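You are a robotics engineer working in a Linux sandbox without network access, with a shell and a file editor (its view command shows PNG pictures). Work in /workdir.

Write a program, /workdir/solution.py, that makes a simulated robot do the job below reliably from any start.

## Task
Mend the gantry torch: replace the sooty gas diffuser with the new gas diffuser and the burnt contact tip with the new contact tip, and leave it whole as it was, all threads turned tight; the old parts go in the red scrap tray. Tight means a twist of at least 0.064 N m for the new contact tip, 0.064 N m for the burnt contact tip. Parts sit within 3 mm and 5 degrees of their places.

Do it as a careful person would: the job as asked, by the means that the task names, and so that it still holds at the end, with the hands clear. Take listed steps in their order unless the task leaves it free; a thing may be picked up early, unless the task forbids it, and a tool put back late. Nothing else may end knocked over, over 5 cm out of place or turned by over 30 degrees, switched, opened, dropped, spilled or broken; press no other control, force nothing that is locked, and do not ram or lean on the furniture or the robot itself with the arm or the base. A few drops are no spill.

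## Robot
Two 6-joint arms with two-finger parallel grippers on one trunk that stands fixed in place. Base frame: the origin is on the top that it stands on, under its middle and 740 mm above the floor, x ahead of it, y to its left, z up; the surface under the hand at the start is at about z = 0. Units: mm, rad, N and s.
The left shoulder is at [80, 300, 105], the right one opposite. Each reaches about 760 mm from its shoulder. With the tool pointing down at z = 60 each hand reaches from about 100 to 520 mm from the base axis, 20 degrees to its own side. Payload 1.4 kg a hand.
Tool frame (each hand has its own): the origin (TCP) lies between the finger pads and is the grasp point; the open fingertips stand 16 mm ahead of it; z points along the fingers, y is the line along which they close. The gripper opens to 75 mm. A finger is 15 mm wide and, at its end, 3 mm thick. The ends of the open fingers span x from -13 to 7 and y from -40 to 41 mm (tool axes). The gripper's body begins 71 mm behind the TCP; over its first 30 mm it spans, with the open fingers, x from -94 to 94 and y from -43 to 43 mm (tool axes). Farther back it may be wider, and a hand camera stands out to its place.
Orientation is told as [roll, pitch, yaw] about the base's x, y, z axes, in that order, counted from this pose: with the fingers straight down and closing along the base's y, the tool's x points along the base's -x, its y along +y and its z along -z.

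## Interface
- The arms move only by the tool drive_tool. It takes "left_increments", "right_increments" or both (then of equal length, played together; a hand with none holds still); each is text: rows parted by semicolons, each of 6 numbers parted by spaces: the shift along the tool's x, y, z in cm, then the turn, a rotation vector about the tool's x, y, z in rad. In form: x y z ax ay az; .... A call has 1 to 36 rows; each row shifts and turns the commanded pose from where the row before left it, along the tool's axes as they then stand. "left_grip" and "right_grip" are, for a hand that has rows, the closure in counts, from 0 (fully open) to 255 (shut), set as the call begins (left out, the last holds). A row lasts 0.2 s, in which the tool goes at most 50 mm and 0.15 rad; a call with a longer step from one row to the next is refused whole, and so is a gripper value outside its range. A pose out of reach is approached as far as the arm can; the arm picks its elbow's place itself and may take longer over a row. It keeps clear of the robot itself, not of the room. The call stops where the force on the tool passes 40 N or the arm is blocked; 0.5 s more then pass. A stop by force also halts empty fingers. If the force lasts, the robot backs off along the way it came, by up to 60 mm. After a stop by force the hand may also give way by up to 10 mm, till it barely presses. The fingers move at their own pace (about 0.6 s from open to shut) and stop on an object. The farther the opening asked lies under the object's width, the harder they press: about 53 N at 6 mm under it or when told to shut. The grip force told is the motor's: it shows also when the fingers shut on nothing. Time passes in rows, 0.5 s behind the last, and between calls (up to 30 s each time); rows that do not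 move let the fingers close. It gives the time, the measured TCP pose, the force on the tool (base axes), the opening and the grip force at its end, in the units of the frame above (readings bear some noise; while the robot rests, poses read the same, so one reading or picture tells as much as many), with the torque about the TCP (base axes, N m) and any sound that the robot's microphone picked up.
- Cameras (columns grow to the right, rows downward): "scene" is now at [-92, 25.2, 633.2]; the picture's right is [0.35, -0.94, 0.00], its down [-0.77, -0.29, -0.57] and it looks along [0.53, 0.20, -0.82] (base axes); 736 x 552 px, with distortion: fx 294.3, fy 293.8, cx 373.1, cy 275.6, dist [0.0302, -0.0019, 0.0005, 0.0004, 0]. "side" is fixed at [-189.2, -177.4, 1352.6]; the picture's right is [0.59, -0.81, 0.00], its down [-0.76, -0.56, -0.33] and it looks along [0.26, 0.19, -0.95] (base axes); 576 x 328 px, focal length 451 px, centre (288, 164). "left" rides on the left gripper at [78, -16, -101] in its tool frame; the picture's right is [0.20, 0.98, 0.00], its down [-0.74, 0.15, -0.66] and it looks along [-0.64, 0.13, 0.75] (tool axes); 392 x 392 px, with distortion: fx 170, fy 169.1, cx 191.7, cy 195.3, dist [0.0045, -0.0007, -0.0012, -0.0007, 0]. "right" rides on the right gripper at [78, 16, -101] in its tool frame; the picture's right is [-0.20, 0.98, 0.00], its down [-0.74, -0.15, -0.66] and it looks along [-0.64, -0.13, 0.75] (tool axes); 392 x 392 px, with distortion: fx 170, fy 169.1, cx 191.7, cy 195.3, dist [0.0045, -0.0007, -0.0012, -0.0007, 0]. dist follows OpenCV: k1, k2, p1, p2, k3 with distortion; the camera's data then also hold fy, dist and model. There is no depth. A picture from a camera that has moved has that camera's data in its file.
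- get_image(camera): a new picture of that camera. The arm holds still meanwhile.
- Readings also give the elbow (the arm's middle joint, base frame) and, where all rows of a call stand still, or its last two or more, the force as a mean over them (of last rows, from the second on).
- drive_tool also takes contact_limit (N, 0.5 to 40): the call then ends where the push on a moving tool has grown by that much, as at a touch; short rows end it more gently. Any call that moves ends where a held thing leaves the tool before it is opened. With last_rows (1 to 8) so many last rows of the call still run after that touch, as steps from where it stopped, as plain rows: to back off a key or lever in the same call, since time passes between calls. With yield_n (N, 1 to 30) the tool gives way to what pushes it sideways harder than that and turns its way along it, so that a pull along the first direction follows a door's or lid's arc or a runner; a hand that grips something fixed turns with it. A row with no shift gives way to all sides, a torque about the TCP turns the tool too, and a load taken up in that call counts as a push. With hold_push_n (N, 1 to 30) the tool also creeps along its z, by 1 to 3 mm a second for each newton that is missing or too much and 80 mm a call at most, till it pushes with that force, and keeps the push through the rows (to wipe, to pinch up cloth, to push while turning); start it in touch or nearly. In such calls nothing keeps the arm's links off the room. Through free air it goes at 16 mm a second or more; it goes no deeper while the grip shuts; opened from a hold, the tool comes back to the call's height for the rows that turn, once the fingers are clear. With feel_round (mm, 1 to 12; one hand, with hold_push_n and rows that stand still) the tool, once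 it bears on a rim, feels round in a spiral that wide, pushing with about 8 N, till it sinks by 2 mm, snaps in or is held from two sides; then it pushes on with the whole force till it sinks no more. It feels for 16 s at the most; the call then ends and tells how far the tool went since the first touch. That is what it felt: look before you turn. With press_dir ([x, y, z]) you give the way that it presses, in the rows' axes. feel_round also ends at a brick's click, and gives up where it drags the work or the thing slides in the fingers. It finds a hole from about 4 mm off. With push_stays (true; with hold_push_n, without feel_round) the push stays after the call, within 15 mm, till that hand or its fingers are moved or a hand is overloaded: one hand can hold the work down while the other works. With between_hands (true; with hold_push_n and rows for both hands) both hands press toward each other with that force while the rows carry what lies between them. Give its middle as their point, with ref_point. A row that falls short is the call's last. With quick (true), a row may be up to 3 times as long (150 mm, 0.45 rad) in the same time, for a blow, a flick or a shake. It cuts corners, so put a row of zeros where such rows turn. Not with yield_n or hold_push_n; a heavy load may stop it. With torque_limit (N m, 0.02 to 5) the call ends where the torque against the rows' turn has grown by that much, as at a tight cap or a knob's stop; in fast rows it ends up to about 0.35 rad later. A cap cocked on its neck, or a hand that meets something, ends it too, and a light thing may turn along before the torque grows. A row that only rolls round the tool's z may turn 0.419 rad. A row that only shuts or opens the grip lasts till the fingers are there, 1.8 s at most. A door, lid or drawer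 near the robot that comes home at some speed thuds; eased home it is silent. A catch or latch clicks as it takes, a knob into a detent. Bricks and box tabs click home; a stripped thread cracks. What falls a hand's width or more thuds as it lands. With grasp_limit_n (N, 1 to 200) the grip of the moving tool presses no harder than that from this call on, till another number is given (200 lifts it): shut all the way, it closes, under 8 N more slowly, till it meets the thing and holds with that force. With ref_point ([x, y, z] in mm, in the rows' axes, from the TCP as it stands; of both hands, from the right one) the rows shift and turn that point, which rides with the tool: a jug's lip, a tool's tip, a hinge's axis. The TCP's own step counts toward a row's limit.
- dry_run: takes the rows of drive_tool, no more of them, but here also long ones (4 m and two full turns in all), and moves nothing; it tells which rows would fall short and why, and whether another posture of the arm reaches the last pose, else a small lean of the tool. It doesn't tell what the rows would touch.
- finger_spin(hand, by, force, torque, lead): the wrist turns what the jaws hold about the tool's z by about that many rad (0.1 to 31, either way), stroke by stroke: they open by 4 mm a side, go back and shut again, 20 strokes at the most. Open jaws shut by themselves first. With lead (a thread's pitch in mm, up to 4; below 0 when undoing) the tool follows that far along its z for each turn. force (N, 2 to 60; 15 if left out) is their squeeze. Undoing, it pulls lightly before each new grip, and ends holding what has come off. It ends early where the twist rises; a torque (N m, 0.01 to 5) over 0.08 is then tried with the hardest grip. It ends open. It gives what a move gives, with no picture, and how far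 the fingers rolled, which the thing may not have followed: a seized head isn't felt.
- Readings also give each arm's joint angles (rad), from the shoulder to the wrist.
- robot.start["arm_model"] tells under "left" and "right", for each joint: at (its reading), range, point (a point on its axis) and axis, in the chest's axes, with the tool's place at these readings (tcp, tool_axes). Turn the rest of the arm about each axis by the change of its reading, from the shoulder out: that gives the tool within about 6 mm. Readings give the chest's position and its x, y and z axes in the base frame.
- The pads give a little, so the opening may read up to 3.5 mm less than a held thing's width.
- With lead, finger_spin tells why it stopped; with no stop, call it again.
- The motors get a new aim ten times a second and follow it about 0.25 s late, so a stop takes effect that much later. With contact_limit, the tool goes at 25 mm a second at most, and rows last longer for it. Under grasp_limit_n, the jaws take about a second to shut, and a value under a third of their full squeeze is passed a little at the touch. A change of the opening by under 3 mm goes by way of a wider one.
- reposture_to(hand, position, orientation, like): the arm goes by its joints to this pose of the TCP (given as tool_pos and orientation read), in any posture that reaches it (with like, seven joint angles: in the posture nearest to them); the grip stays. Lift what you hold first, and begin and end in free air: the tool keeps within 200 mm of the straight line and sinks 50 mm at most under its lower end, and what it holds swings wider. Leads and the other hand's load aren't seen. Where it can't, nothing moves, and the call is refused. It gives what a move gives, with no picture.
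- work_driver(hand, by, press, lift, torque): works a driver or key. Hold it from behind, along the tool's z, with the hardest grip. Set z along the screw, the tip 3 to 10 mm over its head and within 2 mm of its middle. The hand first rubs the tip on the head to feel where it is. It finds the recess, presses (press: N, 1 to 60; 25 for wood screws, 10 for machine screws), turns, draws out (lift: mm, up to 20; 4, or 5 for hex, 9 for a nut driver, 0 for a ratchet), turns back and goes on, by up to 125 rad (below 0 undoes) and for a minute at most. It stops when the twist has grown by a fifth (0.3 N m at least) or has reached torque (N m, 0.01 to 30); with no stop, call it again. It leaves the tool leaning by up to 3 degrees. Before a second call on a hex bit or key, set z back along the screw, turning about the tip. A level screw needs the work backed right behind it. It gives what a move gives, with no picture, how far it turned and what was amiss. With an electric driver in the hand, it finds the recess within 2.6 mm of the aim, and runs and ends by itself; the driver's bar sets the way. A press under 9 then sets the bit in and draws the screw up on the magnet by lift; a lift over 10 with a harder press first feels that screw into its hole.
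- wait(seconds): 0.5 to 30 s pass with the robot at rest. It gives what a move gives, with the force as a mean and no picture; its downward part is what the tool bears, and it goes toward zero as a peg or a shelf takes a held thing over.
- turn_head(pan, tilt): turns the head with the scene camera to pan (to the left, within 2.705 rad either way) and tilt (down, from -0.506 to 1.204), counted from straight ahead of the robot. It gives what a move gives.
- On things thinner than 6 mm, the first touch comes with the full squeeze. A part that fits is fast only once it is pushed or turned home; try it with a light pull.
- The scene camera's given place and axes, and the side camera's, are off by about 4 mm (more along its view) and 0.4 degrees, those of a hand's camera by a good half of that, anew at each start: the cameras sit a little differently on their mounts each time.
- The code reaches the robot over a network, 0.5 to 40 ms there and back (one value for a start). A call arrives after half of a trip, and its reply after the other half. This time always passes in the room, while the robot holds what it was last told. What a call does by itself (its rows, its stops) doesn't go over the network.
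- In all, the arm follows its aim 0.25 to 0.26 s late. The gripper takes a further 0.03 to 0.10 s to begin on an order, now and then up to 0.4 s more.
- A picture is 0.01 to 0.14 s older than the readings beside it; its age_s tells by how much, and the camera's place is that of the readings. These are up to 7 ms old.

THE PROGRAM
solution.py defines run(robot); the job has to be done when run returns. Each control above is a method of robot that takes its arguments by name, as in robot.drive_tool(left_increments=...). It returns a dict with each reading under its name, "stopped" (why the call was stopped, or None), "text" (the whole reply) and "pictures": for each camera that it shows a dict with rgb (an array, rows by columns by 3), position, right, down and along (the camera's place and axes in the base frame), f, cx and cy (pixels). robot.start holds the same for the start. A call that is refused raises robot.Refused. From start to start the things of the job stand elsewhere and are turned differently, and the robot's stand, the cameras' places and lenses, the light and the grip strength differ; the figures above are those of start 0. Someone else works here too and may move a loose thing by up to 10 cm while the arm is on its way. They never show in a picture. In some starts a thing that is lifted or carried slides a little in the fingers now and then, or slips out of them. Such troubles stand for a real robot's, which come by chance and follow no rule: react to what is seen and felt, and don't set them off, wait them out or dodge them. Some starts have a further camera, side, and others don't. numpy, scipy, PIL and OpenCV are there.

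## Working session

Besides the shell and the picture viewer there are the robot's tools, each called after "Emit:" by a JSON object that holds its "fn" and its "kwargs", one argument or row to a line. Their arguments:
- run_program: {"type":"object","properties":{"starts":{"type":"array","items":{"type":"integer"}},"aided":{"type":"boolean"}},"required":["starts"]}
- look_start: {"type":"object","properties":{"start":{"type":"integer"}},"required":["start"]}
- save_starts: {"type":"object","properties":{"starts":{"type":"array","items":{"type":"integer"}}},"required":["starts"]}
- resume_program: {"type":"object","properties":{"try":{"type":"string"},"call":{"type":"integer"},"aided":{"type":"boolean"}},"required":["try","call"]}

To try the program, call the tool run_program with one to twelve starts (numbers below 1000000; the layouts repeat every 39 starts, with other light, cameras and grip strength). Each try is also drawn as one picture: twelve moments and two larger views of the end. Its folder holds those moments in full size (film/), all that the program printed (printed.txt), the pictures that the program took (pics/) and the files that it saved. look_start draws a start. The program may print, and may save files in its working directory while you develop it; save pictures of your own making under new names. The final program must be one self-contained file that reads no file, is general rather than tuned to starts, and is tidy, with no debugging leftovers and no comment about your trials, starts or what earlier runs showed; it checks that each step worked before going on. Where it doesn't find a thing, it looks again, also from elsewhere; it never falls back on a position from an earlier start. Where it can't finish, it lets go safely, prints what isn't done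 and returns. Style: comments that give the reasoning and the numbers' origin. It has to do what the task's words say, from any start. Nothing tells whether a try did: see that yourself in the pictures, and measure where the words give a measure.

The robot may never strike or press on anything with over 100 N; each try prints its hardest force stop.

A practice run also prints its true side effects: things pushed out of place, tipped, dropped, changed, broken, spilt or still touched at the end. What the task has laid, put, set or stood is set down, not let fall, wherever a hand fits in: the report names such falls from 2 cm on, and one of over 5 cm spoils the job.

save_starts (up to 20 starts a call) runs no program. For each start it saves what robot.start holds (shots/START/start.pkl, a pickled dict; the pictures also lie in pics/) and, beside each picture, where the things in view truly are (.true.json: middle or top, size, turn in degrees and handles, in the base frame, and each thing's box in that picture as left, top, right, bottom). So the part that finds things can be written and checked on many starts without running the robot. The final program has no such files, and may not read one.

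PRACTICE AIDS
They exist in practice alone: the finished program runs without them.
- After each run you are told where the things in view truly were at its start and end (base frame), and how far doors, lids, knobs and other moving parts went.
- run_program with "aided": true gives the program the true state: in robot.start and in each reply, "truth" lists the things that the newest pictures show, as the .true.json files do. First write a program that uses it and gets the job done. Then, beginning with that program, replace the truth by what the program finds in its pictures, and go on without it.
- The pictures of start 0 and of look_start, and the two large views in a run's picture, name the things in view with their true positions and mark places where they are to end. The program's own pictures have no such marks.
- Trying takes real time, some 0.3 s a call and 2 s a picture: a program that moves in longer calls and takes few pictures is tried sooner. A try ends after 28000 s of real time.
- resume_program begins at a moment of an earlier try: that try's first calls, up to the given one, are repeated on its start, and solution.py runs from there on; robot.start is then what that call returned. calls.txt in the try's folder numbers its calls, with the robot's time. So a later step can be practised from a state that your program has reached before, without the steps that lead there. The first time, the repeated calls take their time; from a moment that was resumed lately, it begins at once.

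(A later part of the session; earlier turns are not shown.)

```bash
cd /workdir; sed -n 900,1380p solution.py
```

```text
# ---------------------------------------------------------------------------
# Finding things: by their colour against the bench's wood, then by their outline
# ---------------------------------------------------------------------------


def disc(radius):
    return cv2.getStructuringElement(cv2.MORPH_ELLIPSE, (2 * radius + 1,) * 2)


def ramp(values, nought, one):
    return np.clip((values - nought) / (one - nought), 0, 1)


def tones(view):
    """Each pixel's redness, coolness and lightness, as logarithms relative to the wood.
    That takes out the light's and the camera's colour cast. The wood's grain stays within
    0.05, 0.1 and 0.3 of zero."""
    red, green, blue = np.moveaxis(view.rgb, -1, 0)
    usual = np.median(view.rgb[(red > 1.35 * blue) & (red < 1.55 * green) & (red > 60)], 0)
    red, green, blue = np.moveaxis(np.log((view.rgb + 4) / (usual + 4)), -1, 0)
    return red - green, blue - red, (red + green + blue) / 3


# Each ramp is centred on a pixel that is half wood. Copper has a redness of 0.3 to 0.55,
# the tray of 0.9 and more; white and grey have a coolness near 0.45, the plate of 1.4.
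def copper(redness, coolness, lightness):
    return ramp(redness, 0.06, 0.2) * ramp(redness, 0.85, 0.7)


def mirroring(redness, coolness, lightness):
    """Copper that mirrors the ceiling is hardly redder than the wood, but warmer by 0.2 and more."""
    return ramp(redness - coolness, 0.1, 0.24) * ramp(redness, 0.02, 0.07) * ramp(redness, 0.85, 0.7)


def scarlet(redness, coolness, lightness):
    return ramp(redness, 0.2, 0.6)


def grey(redness, coolness, lightness):
    return ramp(coolness, 0.1, 0.26) * ramp(coolness, 1.0, 0.8)


def soot(redness, coolness, lightness):
    """Dark in the red channel, which holds even where the tray tints a part."""
    return ramp(lightness + (redness - coolness) / 3, -0.5, -0.9) * ramp(coolness, 1.0, 0.8)


def wood(redness, coolness, lightness):
    return (abs(redness) < 0.12) & (abs(coolness) < 0.2)


def painted(view, pieces, corner=(0, 0), shape=None, fine=1):
    """How much of each pixel (in a window) the hulls of some point sets (world frame) cover."""
    shape = shape or view.rgb.shape[:2]
    canvas = np.zeros((shape[0] * fine, shape[1] * fine), np.uint8)
    for points in pieces:
        points = points[(points - view.eye) @ view.frame[:3, 2] > 15]
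        if len(points) > 2:
            pixels = ((view.project(points) - corner + 0.5) * fine - 0.5) * 16
            cv2.fillConvexPoly(canvas, cv2.convexHull(pixels.round().astype(np.int32)), 255, shift=4)
    return cv2.resize(canvas, shape[::-1], interpolation=cv2.INTER_AREA) / 255


def clear_of(view, pieces):
    """The pixels that the hulls of some point sets leave free, with a pixel to spare."""
    return 1 - cv2.dilate(painted(view, pieces), disc(1))


def centroid(weights):
    moments = cv2.moments(weights.astype(np.float32))
    return np.array([moments["m10"], moments["m01"]]) / (moments["m00"] + 1e-9)


def with_gleam(likeness, shades, radius):
    """Adds the pale gleam along a lying copper part: light pixels in a gap under twice the radius."""
    _, coolness, lightness = shades
    gleam = ramp(lightness, 0.0, 0.1) * ramp(coolness, 0.3, 0.2)
    return np.maximum(likeness, gleam * cv2.morphologyEx(likeness.astype(np.float32), cv2.MORPH_CLOSE, disc(radius)))


def filled(blob):
    return cv2.fillConvexPoly(blob.copy(), cv2.convexHull(np.argwhere(blob > 0.5)[:, ::-1].astype(np.int32)), 1.0)


STEEP_SIGHT = 0.4  # sine; along a flatter line of sight, 1 mm in height is over 2 mm in distance


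class Thing:
    """Something that lies loose on the bench. Its frame has the origin at its foot."""

    def __init__(self, name, tone, pieces, postures):
        self.name, self.tone, self.pieces, self.postures = name, tone, pieces, postures
        self.middle = UP * np.vstack(pieces)[:, 2].max() / 2
        self.frame, self.votes, self.mounted = None, 0, False
        self.refuted = []  # places where it seemed to be, but a close look showed nothing
        self.floors = [BENCH]  # what it may rest on, from the highest down
        self.blank = []  # faces of another colour, which count neither for nor against it

    @property
    def centre(self):
        return carry(self.frame, self.middle)

    def likeness(self, view, shown):
        return self.tone(*tones(view))

    def laid(self, posture, view, pixel):
        """The thing in a posture with its middle at a pixel, on the highest floor that is there."""
        middle = carry(posture, self.middle)
        for floor in self.floors:
            place = view.on_level(pixel, middle[2] + floor.high)
            if floor.spans(place):
                break
        return pose(place - middle) @ posture

    def overlap(self, view, posture, blob, shown, corner, rounds):
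        """Slides the thing's outline onto a blob; gives its frame and their overlap (0 to 1)."""
        pixel = corner + centroid(blob)
        for _ in range(rounds):
            frame = self.laid(posture, view, pixel)
            whole = painted(view, [carry(frame, piece) for piece in self.pieces], corner, blob.shape, 3)
            counted = 1 - painted(view, [carry(frame, face) for face in self.blank if frame[2, 2] > 0.7], corner, blob.shape)
            cover, seen = whole * shown * counted, blob * counted
            if cover.sum() <= 0.3 * whole.sum():
                return frame, 0.0
            pixel = pixel + centroid(seen) - centroid(cover)
        overlap = np.minimum(cover, seen).sum() / np.maximum(cover, seen).sum()
        return self.laid(posture, view, pixel), overlap * (0.8 + 0.2 * (whole * shown).sum() / whole.sum())

    def find(self, view, shown, possible):
        """Looks for the thing among the `shown` pixels, at places for which possible(place) holds.

        In one view a standing part can look like a lying one; so the overlaps of all
        postures add up over the views in which the thing has stayed in its place."""
        likeness = cv2.morphologyEx(self.likeness(view, shown).astype(np.float32), cv2.MORPH_OPEN, disc(1)) * shown
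        count, labels, stats, middles = cv2.connectedComponentsWithStats((likeness > 0.5).astype(np.uint8))
        best = 0.62, None, None  # a round blob overlaps a tip's outline by about a half
        for label in 1 + np.flatnonzero(stats[1:, cv2.CC_STAT_AREA] > 20):
            frame = self.laid(self.postures[0], view, middles[label])
            place = carry(frame, self.middle)
            if view.ray(middles[label])[2] > -0.2 or not possible(place):
                continue
            x, y, width, height, area = stats[label]
            border = max(width, height) // 2 + 4
            corner = np.maximum([x - border, y - border], 0)
            window = np.s_[corner[1]:y + height + border, corner[0]:x + width + border]
            blob = likeness[window] * cv2.dilate((labels[window] == label).astype(np.uint8), np.ones((3, 3)))
            size = painted(view, [carry(frame, piece) for piece in self.pieces], corner, blob.shape).sum()
            if not 0.25 * size < area < 3.5 * size:
                continue
            votes = np.array([self.overlap(view, p, blob, shown[window], corner, 2)[1] for p in self.postures])
            shift = np.nan if self.frame is None else norm((place - self.centre)[:2])
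            stayed, strayed = shift < 30, shift > 140  # someone may move a thing by 100 mm
            votes = votes + 0.5 * stayed * self.votes
            frame, overlap = self.overlap(view, self.postures[votes.argmax()], blob, shown[window], corner, 5)
            overlap += 0.08 * stayed - 0.15 * strayed
            overlap -= 0.12 * sum(norm((place - wrong)[:2]) < 20 for wrong in self.refuted)
            best = max(best, (overlap, frame, votes), key=lambda entry: entry[0])
        if best[1] is not None:
            self.frame, self.votes = best[1:]
        return best[1] is not None


class Box(Thing):
    def __init__(self, name, tone, half, height):
        self.half, self.height = np.array(half, float), height
        super().__init__(name, tone, [Solid(pose(), 0, height, half).outline()],
                         [spun(pose(), np.zeros(3), a) for a in np.radians(np.arange(0, 180, 4))])

    def overlap(self, view, posture, blob, shown, corner, rounds):
        """Labels and holes leave gaps in a box's blob; its hull has none."""
        return super().overlap(view, posture, filled(blob) * shown, shown, corner, rounds)

    def solids(self):
        return [Solid(self.frame, 0, self.height, self.half, 1.0)]


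class Tray(Box):
    FLOOR = 4.0

    def solids(self):
        """Four walls of 3 mm."""
        return [Solid(self.frame @ pose(np.r_[(self.half - 1.5) * way, 0]), 0, self.height,
                      self.half * (1 - abs(way)), 2.5)
                for way in np.array([(1, 0), (-1, 0), (0, 1), (0, -1)])]

    @property
    def floor(self):
        return Solid(self.frame, 0, self.FLOOR, self.half)


class Part(Thing):
    """A round part of the torch: its (height, radius) profile, the height of its foot when
    it is home, the height on it and the width where the fingers hold it, and how far above
    home it rests before it is screwed or pressed on."""

    def __init__(self, name, tone, profile, seat, grip, width, play):
        self.profile, self.seat, self.grip, self.width, self.play = profile, seat, grip, width, play
        self.length, self.radius = np.max(profile, 0)
        rings = [circle(z * UP, r)[0] for z, r in profile]
        lying = pose((0, 0, width / 2), turn(LEFTWARD * np.pi / 2))
        super().__init__(name, tone, [np.vstack(pair) for pair in zip(rings, rings[1:]) if np.ptp(np.vstack(pair)[:, 2])],
                         [pose()] + [spun(lying, np.zeros(3), a) for a in np.radians(np.arange(0, 360, 10))])

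    @property
    def home(self):
        return pose(self.seat * UP)

    @property
    def standing(self):
        return self.frame[2, 2] > 0.7

    @property
    def like_postures(self):
        """Standing if it stands, else lying in a dozen directions."""
        return self.postures[:1] if self.standing else self.postures[1::3]

    def solids(self):
        return [Solid(self.frame, 0, self.length, radius=self.radius)]

    def fit_outline(self, view, arm, frame, spread):
        """Fits the outline, but for what the hand hides. `spread` is the doubt of a step about
        the gripped point. Gives the new frame and the number of edges that agree."""
        into_hand, centre = inverse(arm.hand), pose(self.grip * UP)
        top = self.length - 0.5 if self.blank else np.inf  # a pale rim's inner edge would be taken for its outer

        def edges(moved, reach):
            points, found, normals = turned_edges(view, moved @ inverse(centre), reach, self.profile,
                                                  lambda p: in_hand(carry(into_hand, p), arm.opening, 0.3), top)
            return points - self.grip * UP, found, normals

        step, _, agreeing = match(view, edges, frame @ centre, np.diag(np.r_[spread, 1e-4] ** 2), (8, 6, 4, 3, 2.5), blur=0.7)
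        return frame @ centre @ nudge(step) @ inverse(centre), agreeing

    def spheres(self, frame):
        """Spheres along the part and round its rim; a little slim, as it may begin in touch."""
        radius = self.width / 2 - 1
        core = [(0, 0, z, radius) for z in np.linspace(radius + 1, self.length - radius, int(self.length / radius))]
        rim = np.c_[circle(2 * UP, self.profile[0][1] - 2)[0], np.ones(12)]
        spheres = np.vstack([core, rim])
        return np.c_[carry(frame, spheres[:, :3]), spheres[:, 3]]


class BrightTip(Part):
    """The new tip. Its upper flat may mirror the ceiling; only light pixels count as that, or
    the blurred rim would hide the shoulder that tells its ends apart. Where it mirrors the blue
    plate it is nearly black; so near the plate, black counts as well if it joins on to copper."""

    def likeness(self, view, shown):
        shades = _, coolness, lightness = tones(view)
        own = with_gleam(np.maximum(self.tone(*shades), mirroring(*shades) * ramp(lightness, -0.1, 0.05)), shades, 3)
        near = (painted(view, [Solid(PLATE.frame, 0, 36, PLATE.half, 6).outline()])
                * clear_of(view, [solid.outline() for solid in BLACK_NECK]))
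        both = np.maximum(own, near * ramp(lightness, -0.6, -0.9) * ramp(coolness, 1.2, 0.9))
        count, labels = cv2.connectedComponents(cv2.morphologyEx(np.uint8(both * shown > 0.5), cv2.MORPH_OPEN, disc(1)))
        coppery = np.bincount(labels.ravel(), own.ravel(), count) > 0.25 * np.bincount(labels.ravel(), None, count)
        return np.where(coppery[labels], both, own)


class Nozzle(Part):
    """Lying, the nozzle mirrors the ceiling all along its back."""

    def likeness(self, view, shown):
        shades = tones(view)
        return with_gleam(np.maximum(self.tone(*shades), mirroring(*shades)), shades, 7)

    def overlap(self, view, posture, blob, shown, corner, rounds):
        return super().overlap(view, posture, filled(blob) * shown, shown, corner, rounds)


class WhiteRing(Part):
    """The new diffuser. Its outline is much the same standing or lying and its wall takes on
    the wood's tint, but standing it shows a white rim round a dark bore of 14 mm."""

    def overlap(self, view, posture, blob, shown, corner, rounds):
        frame, overlap = super().overlap(view, posture, blob, shown, corner, rounds)
        if posture[2, 2] < 0.5:
            lit = view.colour(view.project([carry(frame, self.middle) + 8 * UP])).mean() > view.rgb[::4, ::4].mean()
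            return frame, 0.8 * overlap * lit
        place = carry(frame, self.middle)
        if unit(view.eye - place)[2] < STEEP_SIGHT and self.frame is not None and norm(place - self.centre) < 20:
            return frame, overlap  # the rim is seen edge-on, so the outline in the known place has to do
        shifts = np.mgrid[-7:7.1:0.5, -7:7.1:0.5, :1].reshape(3, -1, 1).transpose(1, 2, 0)
        bore, rim, beyond = [
            np.log(view.colour(view.project(circle(self.length * UP, r, 16)[0] + shifts, frame)).mean(-1) + 4)
            for r in (5.2, 8.5, 11.8)]
        best = np.argmax((2 * rim - bore - beyond).mean(1))
        contrast = np.percentile(rim[best] - np.maximum(bore[best], beyond[best]), 30)
        return frame @ pose(shifts[best, 0]), 0.95 * ramp(contrast, -0.1, 0.25) * (overlap > 0.4)


TIP = [(0, 3), (7, 3), (7, 6), (28, 6), (28, 5.2), (45, 3)]  # thread, hexagon, cone
DIFFUSER = [(0, 10), (20, 10)]
NOZZLE = [(0, 12.75), (1, 13.75), (57, 13.75), (76, 10.5)]


def find_torch(view):
    """The torch's frame in the frame of a view from the head, or None.

    The plate is the blue patch of its size; the fit of its edges, washers and nozzle tells
    which end is which."""
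    blue = cv2.morphologyEx(is_blue(view.rgb).astype(np.uint8), cv2.MORPH_CLOSE, np.ones((5, 5)))
    count, labels, stats, _ = cv2.connectedComponentsWithStats(blue)
    doubt = np.diag(np.array([15, 15, 4, 0.007, 0.007, 0.06]) ** 2)  # the camera's errors, as told
    best = 70, None
    for label in 1 + np.flatnonzero(stats[1:, cv2.CC_STAT_AREA] > 500):
        pixels = np.argwhere(labels == label)[:, ::-1]
        middle, sides, degrees = cv2.minAreaRect(view.on_level(pixels, PLATE_TOP)[:, :2].astype(np.float32))
        if abs(max(sides) - 215) > 30 or abs(min(sides) - 100) > 30:
            continue
        for angle in np.radians(degrees + 90 * (sides[0] > sides[1]) + np.array([0, 180])):
            torch = pose((*middle, 0), turn(UP * angle)) @ pose(-65 * LEFTWARD)

            def edges(frame, reach):
                return joined([plate_edges(view, frame, reach, lambda p: in_torch(p, 141)),
                               turned_edges(view, frame, reach, [(z + 65, r) for z, r in NOZZLE],
                                            lambda p: p[..., 2] < 0)])

            step, _, agreeing = match(view, edges, torch, doubt, (5, 4, 3, 2.5))
            best = max(best, (agreeing, torch @ nudge(step)), key=lambda entry: entry[0])
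    return best[1]


LEAFLET_WIDTH, LEAFLET_HEIGHT, LEAFLET_LEAN, LEAFLET_LIP = 420, 282, 0.35, 4.5


def find_leaflet(view, possible):
    """The standing leaflet as a solid, from the straight line where its paper meets the wood."""
    redness, coolness, lightness = tones(view)
    paper = (coolness > 0.2) & (lightness > 0.1)
    bench = (abs(redness) < 0.1) & (abs(coolness) < 0.15)
    rows, columns = np.nonzero(paper[:-4] & ~paper[1:-3] & bench[4:])
    points = view.on_level(np.c_[columns, rows + 0.5], 0)
    points = points[[possible(point) for point in points]]
    best = 60, None, None  # its lower edge is some 150 pixels long, the rack's 40
    for angle in np.radians(np.arange(-60, 60, 0.5)):
        depths = points @ turn(UP * angle)[:, 0]
        on_line = abs(depths - depths[:, None]) < 3
        row = on_line[on_line.sum(1).argmax()]
        best = max(best, (row.sum(), angle, points[row]), key=lambda entry: entry[0])
    if best[1] is None:
        return []
    rotation = turn(UP * best[1])
    depths, across, _ = (best[2] @ rotation).T
    across = across[abs(across - np.median(across)) < 0.65 * LEAFLET_WIDTH]
    frame = pose(rotation @ [depths.mean() - LEAFLET_LIP, (across.min() + across.max()) / 2, 0],
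                 rotation @ turn(LEFTWARD * LEAFLET_LEAN))
    half_width = LEAFLET_WIDTH - min(np.ptp(across), LEAFLET_WIDTH) / 2  # allows for a hidden end
    return [Solid(frame @ pose(80 * AHEAD), -10, LEAFLET_HEIGHT + 6, (80, half_width), 6)]


# ---------------------------------------------------------------------------
# The work cell: what stands where, looking, and getting about
# ---------------------------------------------------------------------------

HEADINGS = np.radians(np.arange(-180, 180, 15))


class Cell:
    def __init__(self, robot):
        self.robot = robot
        self.arms = [Arm(robot, name) for name in ("right", "left")]
        # Sizes from the hand cameras' pictures and the jaws' opening. The tips are held on the
        # hexagon, the nozzle on its straight part, the diffuser clear of the seat below it.
        self.nozzle = Nozzle("nozzle", copper, NOZZLE, 65, 52, 27.5, 10)
        self.old_tip = Part("burnt contact tip", soot, TIP, 94, 20, 11, 4)
        self.new_tip = BrightTip("new contact tip", copper, TIP, 94, 20, 11, 4)
        self.old_diffuser = Part("sooty gas diffuser", soot, DIFFUSER, 79, 13, 20, 0)
        self.new_diffuser = WhiteRing("new gas diffuser", grey, DIFFUSER, 79, 13, 20, 0)
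        self.tray = Tray("scrap tray", scarlet, (50, 65), 32)
        self.rack = Box("tip rack", grey, (15, 45), 16)
        self.nozzle.blank = [circle(self.nozzle.length * UP, 11.5)[0]]  # its white mouth
        for part in self.nozzle, self.old_tip, self.old_diffuser:
            part.mounted, part.frame = True, part.home
        self.things = [self.tray, self.rack, self.new_tip, self.new_diffuser,
                       self.nozzle, self.old_tip, self.old_diffuser]
        self.base = self.head = self.overview = None
        self.fixtures, self.leaflet = [], []
        self.vain_searches = 0

    # -- what is where

    def placed(self, *without):
        return [thing for thing in self.things if thing.frame is not None and thing not in without]

    def solids(self, arm, *without):
        """Everything that stands on the bench, as far as it is known, and the arm at rest."""
        return (self.fixtures + self.leaflet + [solid for thing in self.placed(*without) for solid in thing.solids()]
                + [solid for other in self.arms if other is not arm for solid in arm_solids(other)])

    def room(self, arm, *without):
        """The bench ends some 240 mm outside a shoulder at the least, and a wall may follow;
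        the hand goes farther out only for a thing that lies there."""
        across = [carry(inverse(self.base), thing.centre)[1] for thing in self.placed()]
        sides = [Solid(self.base @ pose((0, side * (max(530, 170 + max(side * y for y in across)) + 100), 0)),
                       0, 900, (900, 100)) for side in (1, -1)]
        return Room(arm, [BENCH, PLATE] + sides + self.solids(arm, *without))

    def in_tray(self, part):
        return (isinstance(part, Part) and part.frame is not None and self.tray.frame is not None
                and self.tray.floor.spans(part.centre))

    def on_bench(self, place):
        x, y, _ = carry(inverse(self.base), place)
        return -60 < x < 600 and abs(y) < 600

    def shown(self, view, arm, thing, *riders):
        """The pixels that are not taken up by what is already known, or by the hand itself."""
        without, shades = (thing, *riders), tones(view)
        pieces = [solid.outline() for solid in self.solids(arm, self.rack, *without)
                  if solid not in self.leaflet + BLACK_NECK]
        if self.tray in self.placed(*without) and thing.tone is not soot:
            pieces.append(carry(self.tray.frame, self.tray.pieces[0]))
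        if arm:
            hand = arm.hand
            balls = hand_spheres(arm.name, arm.opening)[:-3]
            corners = np.vstack([np.eye(3), -np.eye(3)])
            pieces += [carry(hand, ball[:3] + 1.3 * ball[3] * corners) for ball in balls]
            if arm.load and arm.load not in without:
                pieces += [carry(hand @ arm.held, piece) for piece in arm.load.pieces]
        shown = clear_of(view, pieces)
        # Copper that shows well within the black neck stands in front of it.
        neck = np.uint8(clear_of(view, [solid.outline() for solid in BLACK_NECK]) == 0)
        before = cv2.erode(neck, disc(3)) * shown * (thing.tone is copper) * (copper(*shades) > 0.5)
        before = cv2.dilate(cv2.morphologyEx(np.uint8(before), cv2.MORPH_OPEN, disc(1)), disc(8))
        shown = shown * np.maximum(1 - neck, before)
        # The leaflet and the rack are white all round. So they end where wood begins, or a dark
        # part that lies on it; the parts in the leaflet's drawings don't touch the wood.
        white = self.leaflet + (self.rack.solids() if self.rack in self.placed(thing) else [])
        insides = [clear_of(view, [solid.outline()]) == 0 for solid in white]
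        inside = np.any([neck < 0, *insides], 0)
        bench = wood(*shades) | (thing.tone is not grey) & (thing.tone(*shades) > 0.2)
        bench = cv2.morphologyEx(np.uint8(bench & (shown > 0)), cv2.MORPH_OPEN, np.ones((3, 3)))
        labels = cv2.connectedComponents(bench)[1]
        islands = cv2.connectedComponents(np.uint8(inside & ~np.isin(labels, labels[~inside & (bench > 0)])))[1]
        largest = [np.bincount(islands[mask & (islands > 0)], minlength=1).argmax() for mask in insides]
        return shown * ((islands == 0) | ~np.isin(islands, largest))

    def sees(self, view, thing, arm=None):
        """Looks for a loose thing in a view, and notes its place."""
        reach = np.inf
        if isinstance(thing, Part):
            reach = 30 * thing.width if arm else reach  # farther off, it is under six pixels wide
            thing.floors = [PLATE, *[tray.floor for tray in self.placed() if tray is self.tray], BENCH]
        before, riders = thing.frame, [part for part in self.things if thing is self.tray and self.in_tray(part)]
        found = thing.find(view, self.shown(view, arm, thing, *riders),
                           lambda place: self.on_bench(place) and norm(place - view.eye) < reach)
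        for part in riders:
            part.frame = pose((thing.frame - before)[:3, 3]) @ part.frame
        if found and isinstance(thing, Part) and thing.standing:
            # Against the black neck a part looks longer, and so farther; but it can't be in the neck.
            out = thing.centre * FLAT - np.clip(thing.centre[1], 0, 80) * LEFTWARD
            thing.frame = pose(unit(out) * max(13 + thing.radius - norm(out), 0)) @ thing.frame
        return found

    def share_seen(self, view, part, frame):
        """How much of a part's outline, were it at `frame`, has the part's colour."""
        cover = painted(view, [carry(frame, piece) for piece in part.pieces])
        cover = cv2.erode(cover, disc(1))
        return (part.tone(*tones(view)) * cover).sum() / (cover.sum() + 1e-9)

    # -- the head camera

    def head_picture(self):
        picture = self.robot.get_image(camera="scene")["pictures"]["scene"]
        return View(picture, given_pose(picture))

    def set_up(self):
        """Clears the head camera's view and ties the world frame to the torch."""
        for arm in self.arms:
            # A hand may begin just in front of the leaflet or just beside it. So it first
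            # goes outward and a little back, and only then all the way back and up.
            arm.take(arm.reply)
            aside = pose((-25, 55 * SIDE[arm.name], 0)) @ arm.hand
            arm.move(aside, arm.shoulder @ hand_at((205, 65 * SIDE[arm.name], 85), 0, 0.3))
            arm.get_in_step()
            arm.follow(np.linspace(arm.link, PARKED[arm.name], 6)[1:])
        for pan in 0, 0.4, -0.4:
            self.robot.turn_head(pan=pan, tilt=1.0)
            view = self.head_picture()
            torch = find_torch(view)
```

```bash
cd /workdir; sed -n 1380,1840p solution.py
```

```text
            torch = find_torch(view)
            if torch is not None:
                break
        else:
            raise Trouble("the torch is not to be seen")
        self.head = inverse(torch)
        self.base = inverse(pose(torch[:3, 3] * FLAT, turn(UP * turn_of(torch[:3, :3])[2])))
        self.fixtures = TORCH + robot_solids(self.base)
        for arm in self.arms:
            arm.shoulder = self.base @ arm.shoulder_in_base
        view.frame = self.head @ view.frame
        self.survey(view)

    def survey(self, view=None):
        """Finds the leaflet and all loose things afresh. What is not seen is taken to have stayed."""
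        if view is None:
            self.park()
            view = self.head_picture()
            view.frame = self.head @ view.frame
        self.overview = view
        self.leaflet = find_leaflet(view, self.on_bench) or self.leaflet
        loose = [thing for thing in self.things if not thing.mounted
                 and all(thing is not arm.load for arm in self.arms)]
        return [thing for thing in loose if self.sees(view, thing)]

    def free_spots(self, arm, part):
        """Bare places on the bench, best first: apart from other things, handy to arm and torch."""
        spots = carry(self.base, np.mgrid[50:430:25, -400:401:25, :1].reshape(3, -1).T)
        pixels = self.overview.project(spots[:, None] + np.vstack([circle((0, 0, 0), r)[0] for r in (10, 22, 34)]))
        bare = map_coordinates(1.0 * wood(*tones(self.overview)), pixels.T[::-1], order=0).min(0)
        room = Room(arm, [PLATE] + self.solids(arm, part))
        others = [thing.centre for thing in self.placed(part) if isinstance(thing, Part) and not thing.mounted]
        scored = []
        for spot in spots[bare > 0]:
            gap = room.gaps(np.array([[*spot + 10 * UP, 0]])).min()
            apart = min([norm(spot - centre) for centre in others] + [150])
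            if gap > 40:
                scored.append((0.35 * norm(spot) + 0.4 * abs(norm((spot - arm.shoulder[:3, 3]) * FLAT) - 330)
                               - 1.5 * min(gap, 70) - apart, spot))
        return [spot for _, spot in sorted(scored, key=lambda entry: entry[0])]

    # -- getting about

    def spheres(self, arm):
        spheres = hand_spheres(arm.name, arm.opening)
        return np.vstack([spheres, arm.load.spheres(arm.held)]) if arm.load else spheres

    def travel(self, arm, hand, *then, margin=0.0, slack=0.0):
        """Takes the hand to a pose if there is a way, also on to the poses `then` and `slack`
        mm round the last of them, for the corrections to come."""
        path = self.room(arm).route(arm.angles_for(hand), self.spheres(arm), margin)
        around = [pose(shift) @ last for last in then[-1:] for shift in circle(-slack * UP, slack, 4)[0]]
        if path is None or not arm.allows(path, [*then, *around]):
            return False
        arm.trail.append([*path[::-1], arm.link])
        arm.follow(path)
        return True

    def park(self):
        """Where no direct way is found, an arm goes back the way it came until there is one."""
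        for arm in self.arms:
            while not is_parked(arm):
                path = self.room(arm).route(PARKED[arm.name], self.spheres(arm))
                if path is not None and arm.allows(path, []):
                    arm.follow(path)
                    break
                if not arm.trail:
                    raise Trouble(f"the {arm.name} arm has no way back")
                arm.follow(arm.trail.pop())
            arm.trail.clear()

    def vantage(self, arm, target, height, used=(), margin=0.0):
        """Takes the hand to where its camera has the target well clear of the fingers, from a
        heading far from the `used` ones. False if it can't."""
        room, spheres, options = self.room(arm), self.spheres(arm), []
        # The picture is free from -0.15 to 0.65 rad off the fingers' direction.
        for lean, slant, drop in product((0.32, 0.45, 0.6), (0.3, 0.17, 0.05), (0, 35)):
            eye = (hand_at((height - drop) * UP, 0, lean) @ arm.mount)[:3, 3]
            back = eye[0] + eye[2] * np.tan(lean + slant)
            for heading in HEADINGS:
                hand = hand_at(target + (height - drop) * UP - back * turn(UP * heading)[:, 0], heading, lean)
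                novelty = min([abs(wrapped(heading - other)) for other in used] + [1.0])
                options.append((room.cost(hand, spheres, margin) + 8 * (lean - slant) + drop / 12 - 12 * novelty, hand))
        options = sorted((o for o in options if np.isfinite(o[0])), key=lambda option: option[0])
        hands = (hand for _, hand in options if not room.upper_arm_hides(target, hand))
        return any(self.travel(arm, hand, margin=margin) for hand in islice(hands, 12))

    # -- the hand cameras

    def look(self, arm):
        """A picture from the hand. Whatever it shows of the plate corrects the arm's errors."""
        view = arm.picture()
        self.sight_torch(arm, view)
        return view

    def sight_torch(self, arm, view):
        slopes = arm.camera_slopes()
        doubt = slopes @ arm.doubt @ slopes.T
        start = np.zeros(6) if arm.sighted else rough_torch(view, doubt)
        if start is None:
            return False
        top = max([101] + [part.seat + part.length for part in self.things if part.mounted])
        into_hand = inverse(arm.hand)

        def edges(torch, reach):
            return plate_edges(view, torch, reach, lambda points: in_torch(points, top)
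                               | in_hand(carry(into_hand @ torch, points), arm.opening))

        near = np.trace(doubt[:3, :3]) < 2.5**2
        step, covariance, agreeing = match(view, edges, np.eye(4), doubt,
                                           (4, 3, 2.5) if near else (8, 6, 4, 3, 2.5), start)
        # A whole view of the plate gives some 150 edges; a first fit must have most of them.
        if agreeing < (40 if arm.sighted else 90):
            return False
        view.frame = inverse(nudge(step)) @ view.frame
        arm.learn(view.frame, covariance)
        arm.sighted = True
        return True

    def calibrate(self, arm):
        """The readings are off by degrees and centimetres. Views of the plate from three
        headings measure that; until the first is fitted, the hand keeps 45 mm from everything."""
        self.park()
        used, views, fingers = [], 0, False
        for _ in range(7):
            height, margin = ((150 + 25 * (views == 1), 10) if arm.sighted else (215, 45))
            if not self.vantage(arm, 55 * LEFTWARD, height, used, margin):
                break
            used.append(heading_of(arm.hand))
            view = arm.picture()
            fingers = fingers or arm.find_fingers(view)
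            views += self.sight_torch(arm, view)
            if fingers and views >= 3:
                arm.calibrated = True
                return
        raise Trouble(f"the {arm.name} hand's camera gets no good view of the plate")

    def search(self, thing, maybe_mounted=False):
        """Finds a loose thing: with the head camera, else with the hands' cameras, first
        round the torch, which hides what stands behind it, then all over the bench. To the
        head camera, a part on the torch looks like one on the bench behind it."""
        def on_torch(view):
            return maybe_mounted and self.share_seen(view, thing, raised(thing.home, 3)) > 0.6

        if thing in self.survey() and not on_torch(self.overview):
            return
        grid = carry(self.base, [(x, y, 0) for y in (-150, 150, -380, 380) for x in (300, 130, 450)])
        # Each search in vain shifts the next one's viewpoints another way, by a third of the grid's step.
        aside = 60 * bool(self.vain_searches) * turn(UP * 2.4 * (self.vain_searches - 1))[:, 0]
        for target, count in [(aside, 2), *((place + aside, 1) for place in grid)]:
            for arm in sorted(self.arms, key=lambda arm: norm(arm.shoulder[:3, 3] - target))[:count]:
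                used = []
                while len(used) < count and not arm.load and self.vantage(arm, target, 175, used, 5):
                    used.append(heading_of(arm.hand))
                    view = self.look(arm)
                    if count > 1 and on_torch(view):
                        thing.mounted, thing.frame = True, raised(thing.home, thing.play)
                    if thing.mounted or self.sees(view, thing, arm) and self.confirm(thing, used[-1:]):
                        return self.park()
                self.park()
        self.vain_searches += 1
        thing.refuted.clear()  # one of those may have been the right place after all
        raise Trouble(f"the {thing.name} is not to be found")

    def confirm(self, thing, used):
        """A half-hidden part that stands can look like one that lies farther off. So the hands
        look at its place from new headings, until two views agree, or both have it in the tray."""
        for arm in sorted(self.arms, key=lambda arm: (is_parked(arm), norm(arm.shoulder[:3, 3] - thing.centre))):
            for _ in range(2):
                before, scrapped = thing.centre, self.in_tray(thing)
                if arm.load or not self.vantage(arm, before * FLAT, 165, used, 5):
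                    break
                used = [*used, heading_of(arm.hand)]
                seen = self.sees(self.look(arm), thing, arm)
                if seen and (norm(thing.centre - before) < 8 or scrapped and self.in_tray(thing)):
                    return True
            self.park()
        thing.refuted.append(thing.centre)
        thing.frame = None
        return False


# ---------------------------------------------------------------------------
# Handling the parts
# ---------------------------------------------------------------------------

# Where a part's axis crosses the pads (tool frame). A lying tip is too thin for the deep grip;
# the corner grip is for one that stands close against something.
DEEP_GRIP, SHALLOW_GRIP, CORNER_GRIP = np.array([(-1, 0, 8), (1, 0, 12.5), (-2, 0, 11.5)])
# The fingers' angle to the part's axis, best first. A lean of 0.28 keeps the wrist off its
# limit. A lying part is held slantwise, so that the hand is still above it once it is upright.
UPRIGHT_LEANS = (0.28, 0.42, 0.15, 0.56, 0.7, 0.85, 1.0)
CORNER_LEANS = (0.72, 0.85)  # from 0.7 on, the fingers' slanting edge stays behind their tips
RAISING_LEANS = (1.05, 1.2, 1.35)
LYING_LEANS = (-1.3, 1.85, -1.1, 2.0, 2.15, 1.35, 2.3)
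# Close to an arm's own column, the hand must be upright or lean the other way, to keep its body off it.
CRAMPED_LEANS, CRAMPED_CORNER_LEANS = (0.0, -0.25, -0.5), (-0.62, -0.68)
CRAMPED_LYING_LEANS = (1.57, -1.57, -1.85, 1.1, -2.05)
SKEWS = (0.55, -0.55)  # where there is no room along a lying part, jaws set askew turn it as they shut
BACKINGS = (0, 0.5, 1.7)  # ways off the bench: so far back along the fingers for each step straight up
SLACKS = (9, 3)  # mm; friction's lead puts the command up to 8 mm beyond the hand
GRIP_FORCE = 30  # N; the nozzle's O-rings take 12 N to pull

Way = namedtuple("Way", "cost spin hand hover")
Plan = namedtuple("Plan", "cost arm held opening way arc", defaults=[()])


class Replan(Trouble):
    """A closer look has shown a thing to lie otherwise; its new place is known."""


class NoAccess(Trouble):
    """The robot allows none of the plans."""


def about_axis(angle):
    return pose(rotation=turn(UP * angle))


def grips_on(part, leans, point=DEEP_GRIP, skews=(0.0,)):
    """A part's poses in the tool frame."""
    return [inverse(pose(part.grip * UP, turn(AHEAD * skew)) @ hand_at(np.zeros(3), 0, lean) @ pose(-point))
            for lean in leans for skew in skews]


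class Handler(Cell):
    def ways(self, room, part, frame, held, opening, twist=0.0, empty=False):
        """The ways to hold a part at `frame`, spun about its axis, each with a hover pose to
        come from; cheapest first. With `twist`, the hand must be free to turn that much more;
        with `empty`, it comes and goes without the part."""
        shut = hand_spheres(room.arm.name, part.width)
        both = np.vstack([shut, hand_spheres(room.arm.name, opening)])
        on_torch = frame[2, 3] > 50
        # Where the part already lies, it can't be in the way of anything.
        counts = [not on_torch and (frame is not part.frame or room.gaps(sphere[None]).min() > 0)
                  for sphere in part.spheres(frame)]
        spheres = np.vstack([both, part.spheres(held)[counts]])
        ways = []
        for spin in HEADINGS:
            hand = frame @ about_axis(spin) @ inverse(held)
            if abs(hand[2, 1]) > 0.12:  # the jaws stay level
                continue
            # A part that has slid deep between the fingers can be let go a little above its place.
            cost = room.cost(hand if on_torch or frame is part.frame else raised(hand, 3), spheres)
            if twist and np.isfinite(cost):
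                cost += 0.3 * room.cost(about_axis(twist) @ hand, spheres)
            if not np.isfinite(cost):
                continue
            if on_torch:  # straight up, till the part and the open fingers are clear of the rest
                exits = [(0.0, UP * (97 if part is self.nozzle and not empty else 48))]
            elif hand[2, 0] > 0.55:  # leaning far the other way: flat out from under the upper arm
                exits = [(0.0, 80 * unit(UP - 1.5 * unit(hand[:3, 2] * FLAT)))]
            else:  # straight up, or back along the fingers and up
                exits = [(back + (75 - length) / 5, length * unit(UP - back * hand[:3, 2]))
                         for back in BACKINGS for length in (75, 50)]
            best = np.inf, None
            for extra, away in exits:
                if extra < best[0]:
                    extra += np.mean([room.cost(pose(share * away) @ hand, spheres) for share in (0.25, 0.55, 1)])
                    best = min(best, (extra, away), key=lambda entry: entry[0])
            if best[1] is not None:
                ways.append(Way(cost + best[0], spin, hand, pose(best[1]) @ hand))
        return sorted(ways, key=lambda way: way.cost)

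    def plans(self, part, grips, goals, twist=0.0):
        """The ways to take a part so that it can be brought to one of goals(arm), cheapest first."""
        plans, rooms = [], [self.room(arm, part) for arm in self.arms]
        for rank, held in enumerate(grips):
            span = part.width + 34 * abs(held[1, 2])  # askew, the fingers' edges need more room
            for room in rooms:
                for opening, narrow in (span + 18, 0), (span + 9, 6):
                    picks = self.ways(room, part, part.frame, held, opening)
                    if picks:
                        break
                places = picks and next(filter(None, (self.ways(room, part, goal, held, part.width + 10, twist)
                                                      for goal in goals(room.arm))), None)
                for pick in picks if places else ():
                    # The nozzle is to keep its turn, so it wants the same spin at both ends.
                    place = min(way.cost + 15 * (part is self.nozzle and way.spin != pick.spin) for way in places)
                    blind = (20 * sum(room.hides(part.centre, hand) for hand in (pick.hover, pick.hand))
                             + 7 * (not room.shows_plate(pick.hover)))
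                    plans.append(Plan(pick.cost + place + narrow + blind * (not part.mounted) + 4 * rank,
                                      room.arm, held, opening, pick))
            if rank and len(plans) > 3 and min(plan.cost for plan in plans) < 4 * rank + 16:
                break
        return sorted(plans, key=lambda plan: plan.cost)

    def approach(self, part, plans):
        """Brings an open hand to the hover pose of the first plan that the robot allows."""
        for first in range(0, len(plans), 15):
            for slack, plan in product(SLACKS, plans[first:first + 15]):
                if any(arm is not plan.arm and not is_parked(arm) for arm in self.arms):
                    self.park()
                if abs(plan.arm.opening - plan.opening) > 2:
                    plan.arm.jaws(plan.opening)
                if self.travel(plan.arm, plan.way.hover, *plan.arc[::-1], plan.way.hand, slack=slack):
                    return plan
        raise NoAccess(f"no hand gets at the {part.name}")

    def shut_on(self, arm, part, force=GRIP_FORCE):
        arm.jaws(0, force)
        self.check_grip(arm, part)

    def check_grip(self, arm, part):
        if not arm.holds(part):
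            raise Trouble(f"the {part.name} is not in the fingers")

    def lift(self, arm, part, hover, stride=12.0):
        """Takes a gripped part away; from here on it counts as the arm's load."""
        held = inverse(arm.hand) @ part.frame
        # The pads have centred it and set it parallel to themselves.
        axis = unit(held[:3, 2] * [1, 0, 1])
        arm.held = pose(carry(held, part.grip * UP) * [1, 0, 1] - part.grip * axis,
                        np.c_[np.cross(LEFTWARD, axis), LEFTWARD, axis])
        arm.load, part.frame, part.mounted = part, None, False
        self.taken_from = heading_of(arm.hand)
        arm.move(hover, stride=stride, free=False)
        self.check_grip(arm, part)

    def measure_load(self, arm, view):
        """Fits the held part's place between the pads. It may have slid farther than one fit
        reaches, so fits start from several places along its axis. The nozzle's O-rings may also
        have tilted it; a picture tells that to some 0.05 rad, so it is believed from 0.09 rad on."""
        part, before = arm.load, arm.hand @ arm.held
        fits = [part.fit_outline(view, arm, before @ pose(slid * UP), (0.7, 0.4, 2.5, 0.005, 0.005))
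                for slid in (0, -4, -8, -12, 4)]
        merits = [agreeing * (0.2 + self.share_seen(view, part, frame)) for frame, agreeing in fits]
        frame, agreeing = fits[np.argmax(merits * np.array([1.25, 1, 1, 1, 1]))]
        if part is self.nozzle:
            tilted, more = part.fit_outline(view, arm, frame, (1.0, 0.4, 3.0, 0.005, 0.1))
            if norm(tilted[:3, 2] - before[:3, 2]) > 0.09:
                frame, agreeing = tilted, more
        if agreeing > 15:
            arm.held = inverse(arm.hand) @ frame

    def pick_up(self, part, plans):
        """Takes a loose part. It is looked for again from the hover pose and from just above it,
        since only there the arm's errors cancel, and since someone may have moved it."""
        plan = self.approach(part, plans)
        arm, planned = plan.arm, part.frame
        away = plan.way.hover[:3, 3] - plan.way.hand[:3, 3]
        near = np.clip((part.length - part.grip + 16 if part.standing else 30) / away[2], 0.35, 0.8)

        def aim():
            change = part.frame @ inverse(planned)
            if norm(part.centre - carry(planned, part.middle)) > 20 or norm(turn_of(change[:3, :3])) > 0.4:
                raise Replan(f"the {part.name} lies otherwise than it seemed")
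            return change @ plan.way.hand

        def insist(there):
            if not there:
                part.refuted.append(part.centre)
                part.frame = None
                raise Trouble(f"the {part.name} is no longer there")

        insist(self.sees(self.look(arm), part, arm))
        arm.move(pose(near * away) @ aim(), stride=10.0)
        view = self.look(arm)
        if unit(view.eye - part.centre)[2] > STEEP_SIGHT:
            self.sees(view, part, arm)
        insist(self.share_seen(view, part, part.frame) > 0.1)  # the fingers may hide most of it
        # Fingertips that meet the plate's edge, or the bench at a lying part, stick there;
        # so they are trimmed above it.
        hand, point = aim(), carry(plan.held, part.grip * UP)
        above = pose((10 if part.standing else 5) * away / away[2]) @ hand
        arm.move(above, stride=10.0)
        if part.standing:
            arm.settle(above, 2.0, point, height=3.0)
            arm.move(hand, stride=10.0)
            arm.settle(hand, 0.8, point, height=1.0)
        else:
            arm.settle(raised(hand, 5), 0.8, point, height=1.0)
            arm.move(hand, stride=3.0, free=False)
        self.shut_on(arm, part)
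        self.lift(arm, part, pose(away) @ arm.hand)
        return arm

    def take_off(self, part, plans):
        """Pulls the nozzle or a diffuser off the torch."""
        plan = self.approach(part, plans)
        arm, way = plan.arm, plan.way
        self.look(arm)
        self.grip_on_torch(arm, part, way.hand, plan.held)
        self.lift(arm, part, way.hover)
        if arm.hand[2, 3] < way.hover[2, 3] - 8:
            raise Trouble(f"the {part.name} does not come off")
        return arm

    def grip_on_torch(self, arm, part, hand, held, force=GRIP_FORCE):
        arm.move(hand, stride=10.0)
        arm.settle(hand, 0.7, carry(held, part.grip * UP))
        try:
            self.shut_on(arm, part, force)
        except Trouble:
            part.mounted, part.frame = False, None
            raise

    def bring(self, arm, goals, twist=0.0, count=1):
        """Carries the load to hover over one of the goal frames; gives the frame, the way and a view."""
        part, room = arm.load, self.room(arm)
        goals = iter(goals)
        while True:
            batch = list(islice(goals, count))
            if not batch:
                raise Trouble(f"the {part.name} can't be brought to its place")
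            options = [(way.cost + 15 * (part is self.nozzle and abs(wrapped(way.spin - self.taken_from)) > 0.15), goal, way)
                       for goal in batch for way in self.ways(room, part, goal, arm.held, part.width + 10, twist)]
            for slack, (_, goal, way) in product(SLACKS, sorted(options, key=lambda option: option[0])[:8]):
                if self.travel(arm, way.hover, way.hand, slack=slack):
                    self.check_grip(arm, part)
                    view = self.look(arm)
                    self.measure_load(arm, view)
                    return goal, way, view

    def let_go(self, arm, part, away):
        """Lets the joints' push fall off, opens and withdraws."""
        arm.load = None
        arm.follow([arm.link], free=False)
        arm.jaws(part.width + 13)
        arm.move(pose(away) @ arm.hand, stride=12.0)

    def set_down(self, arm, goal, way):
        """Lowers the load onto a level. The aim lies 3 mm deeper, for the arm's errors; the
        soft joints make a light touch of it."""
        part = arm.load
        hand = goal @ about_axis(way.spin) @ inverse(arm.held)
        arm.move(raised(hand, 12), stride=12.0)
        arm.move(raised(hand, -3), stride=4.0, free=False)
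        self.check_grip(arm, part)
        part.frame, part.votes = pose((arm.hand @ arm.held)[:3, 3] * FLAT + goal[2, 3] * UP, goal[:3, :3]), 0
        self.let_go(arm, part, way.hover[:3, 3] - way.hand[:3, 3])

    def spots_for(self, arm, part, postures, count=6):
        for spot in self.free_spots(arm, part)[:3 * count:3]:
            for posture in postures:
                yield pose(spot - carry(posture, part.middle) * FLAT) @ posture

    def put_aside(self, arm):
        part = arm.load
        self.set_down(arm, *self.bring(arm, self.spots_for(arm, part, part.postures[:1] + part.postures[1::3]))[:2])

    def stages(self, part, grips, goals, twist):
        """Frames on open bench from which a part can go straight to its goal, best first."""
        now, scored = part.frame, []
        for frame in [frame for arm in self.arms for frame in self.spots_for(arm, part, part.like_postures, 2)]:
            part.frame = frame
            scored += [(plan.cost, frame) for plan in self.plans(part, grips[:3], goals, twist)[:1]]
        part.frame = now
        return [frame for _, frame in sorted(scored, key=lambda entry: entry[0])]

    def lay_out(self, part, stages, choices):
        """Moves a part to one of its stages, or failing that to any bare place, with the first
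        choice of grips that gets at it."""
        postures = part.like_postures
        for goals, grips in product((lambda arm: stages, lambda arm: self.spots_for(arm, part, postures, 8)), choices):
            with suppress(NoAccess):
                arm = self.pick_up(part, self.plans(part, grips, goals))
                return self.set_down(arm, *self.bring(arm, goals(arm), count=8)[:2])
        if not self.confirm(part, []):  # perhaps it lies otherwise than it seemed
            self.search(part)
```

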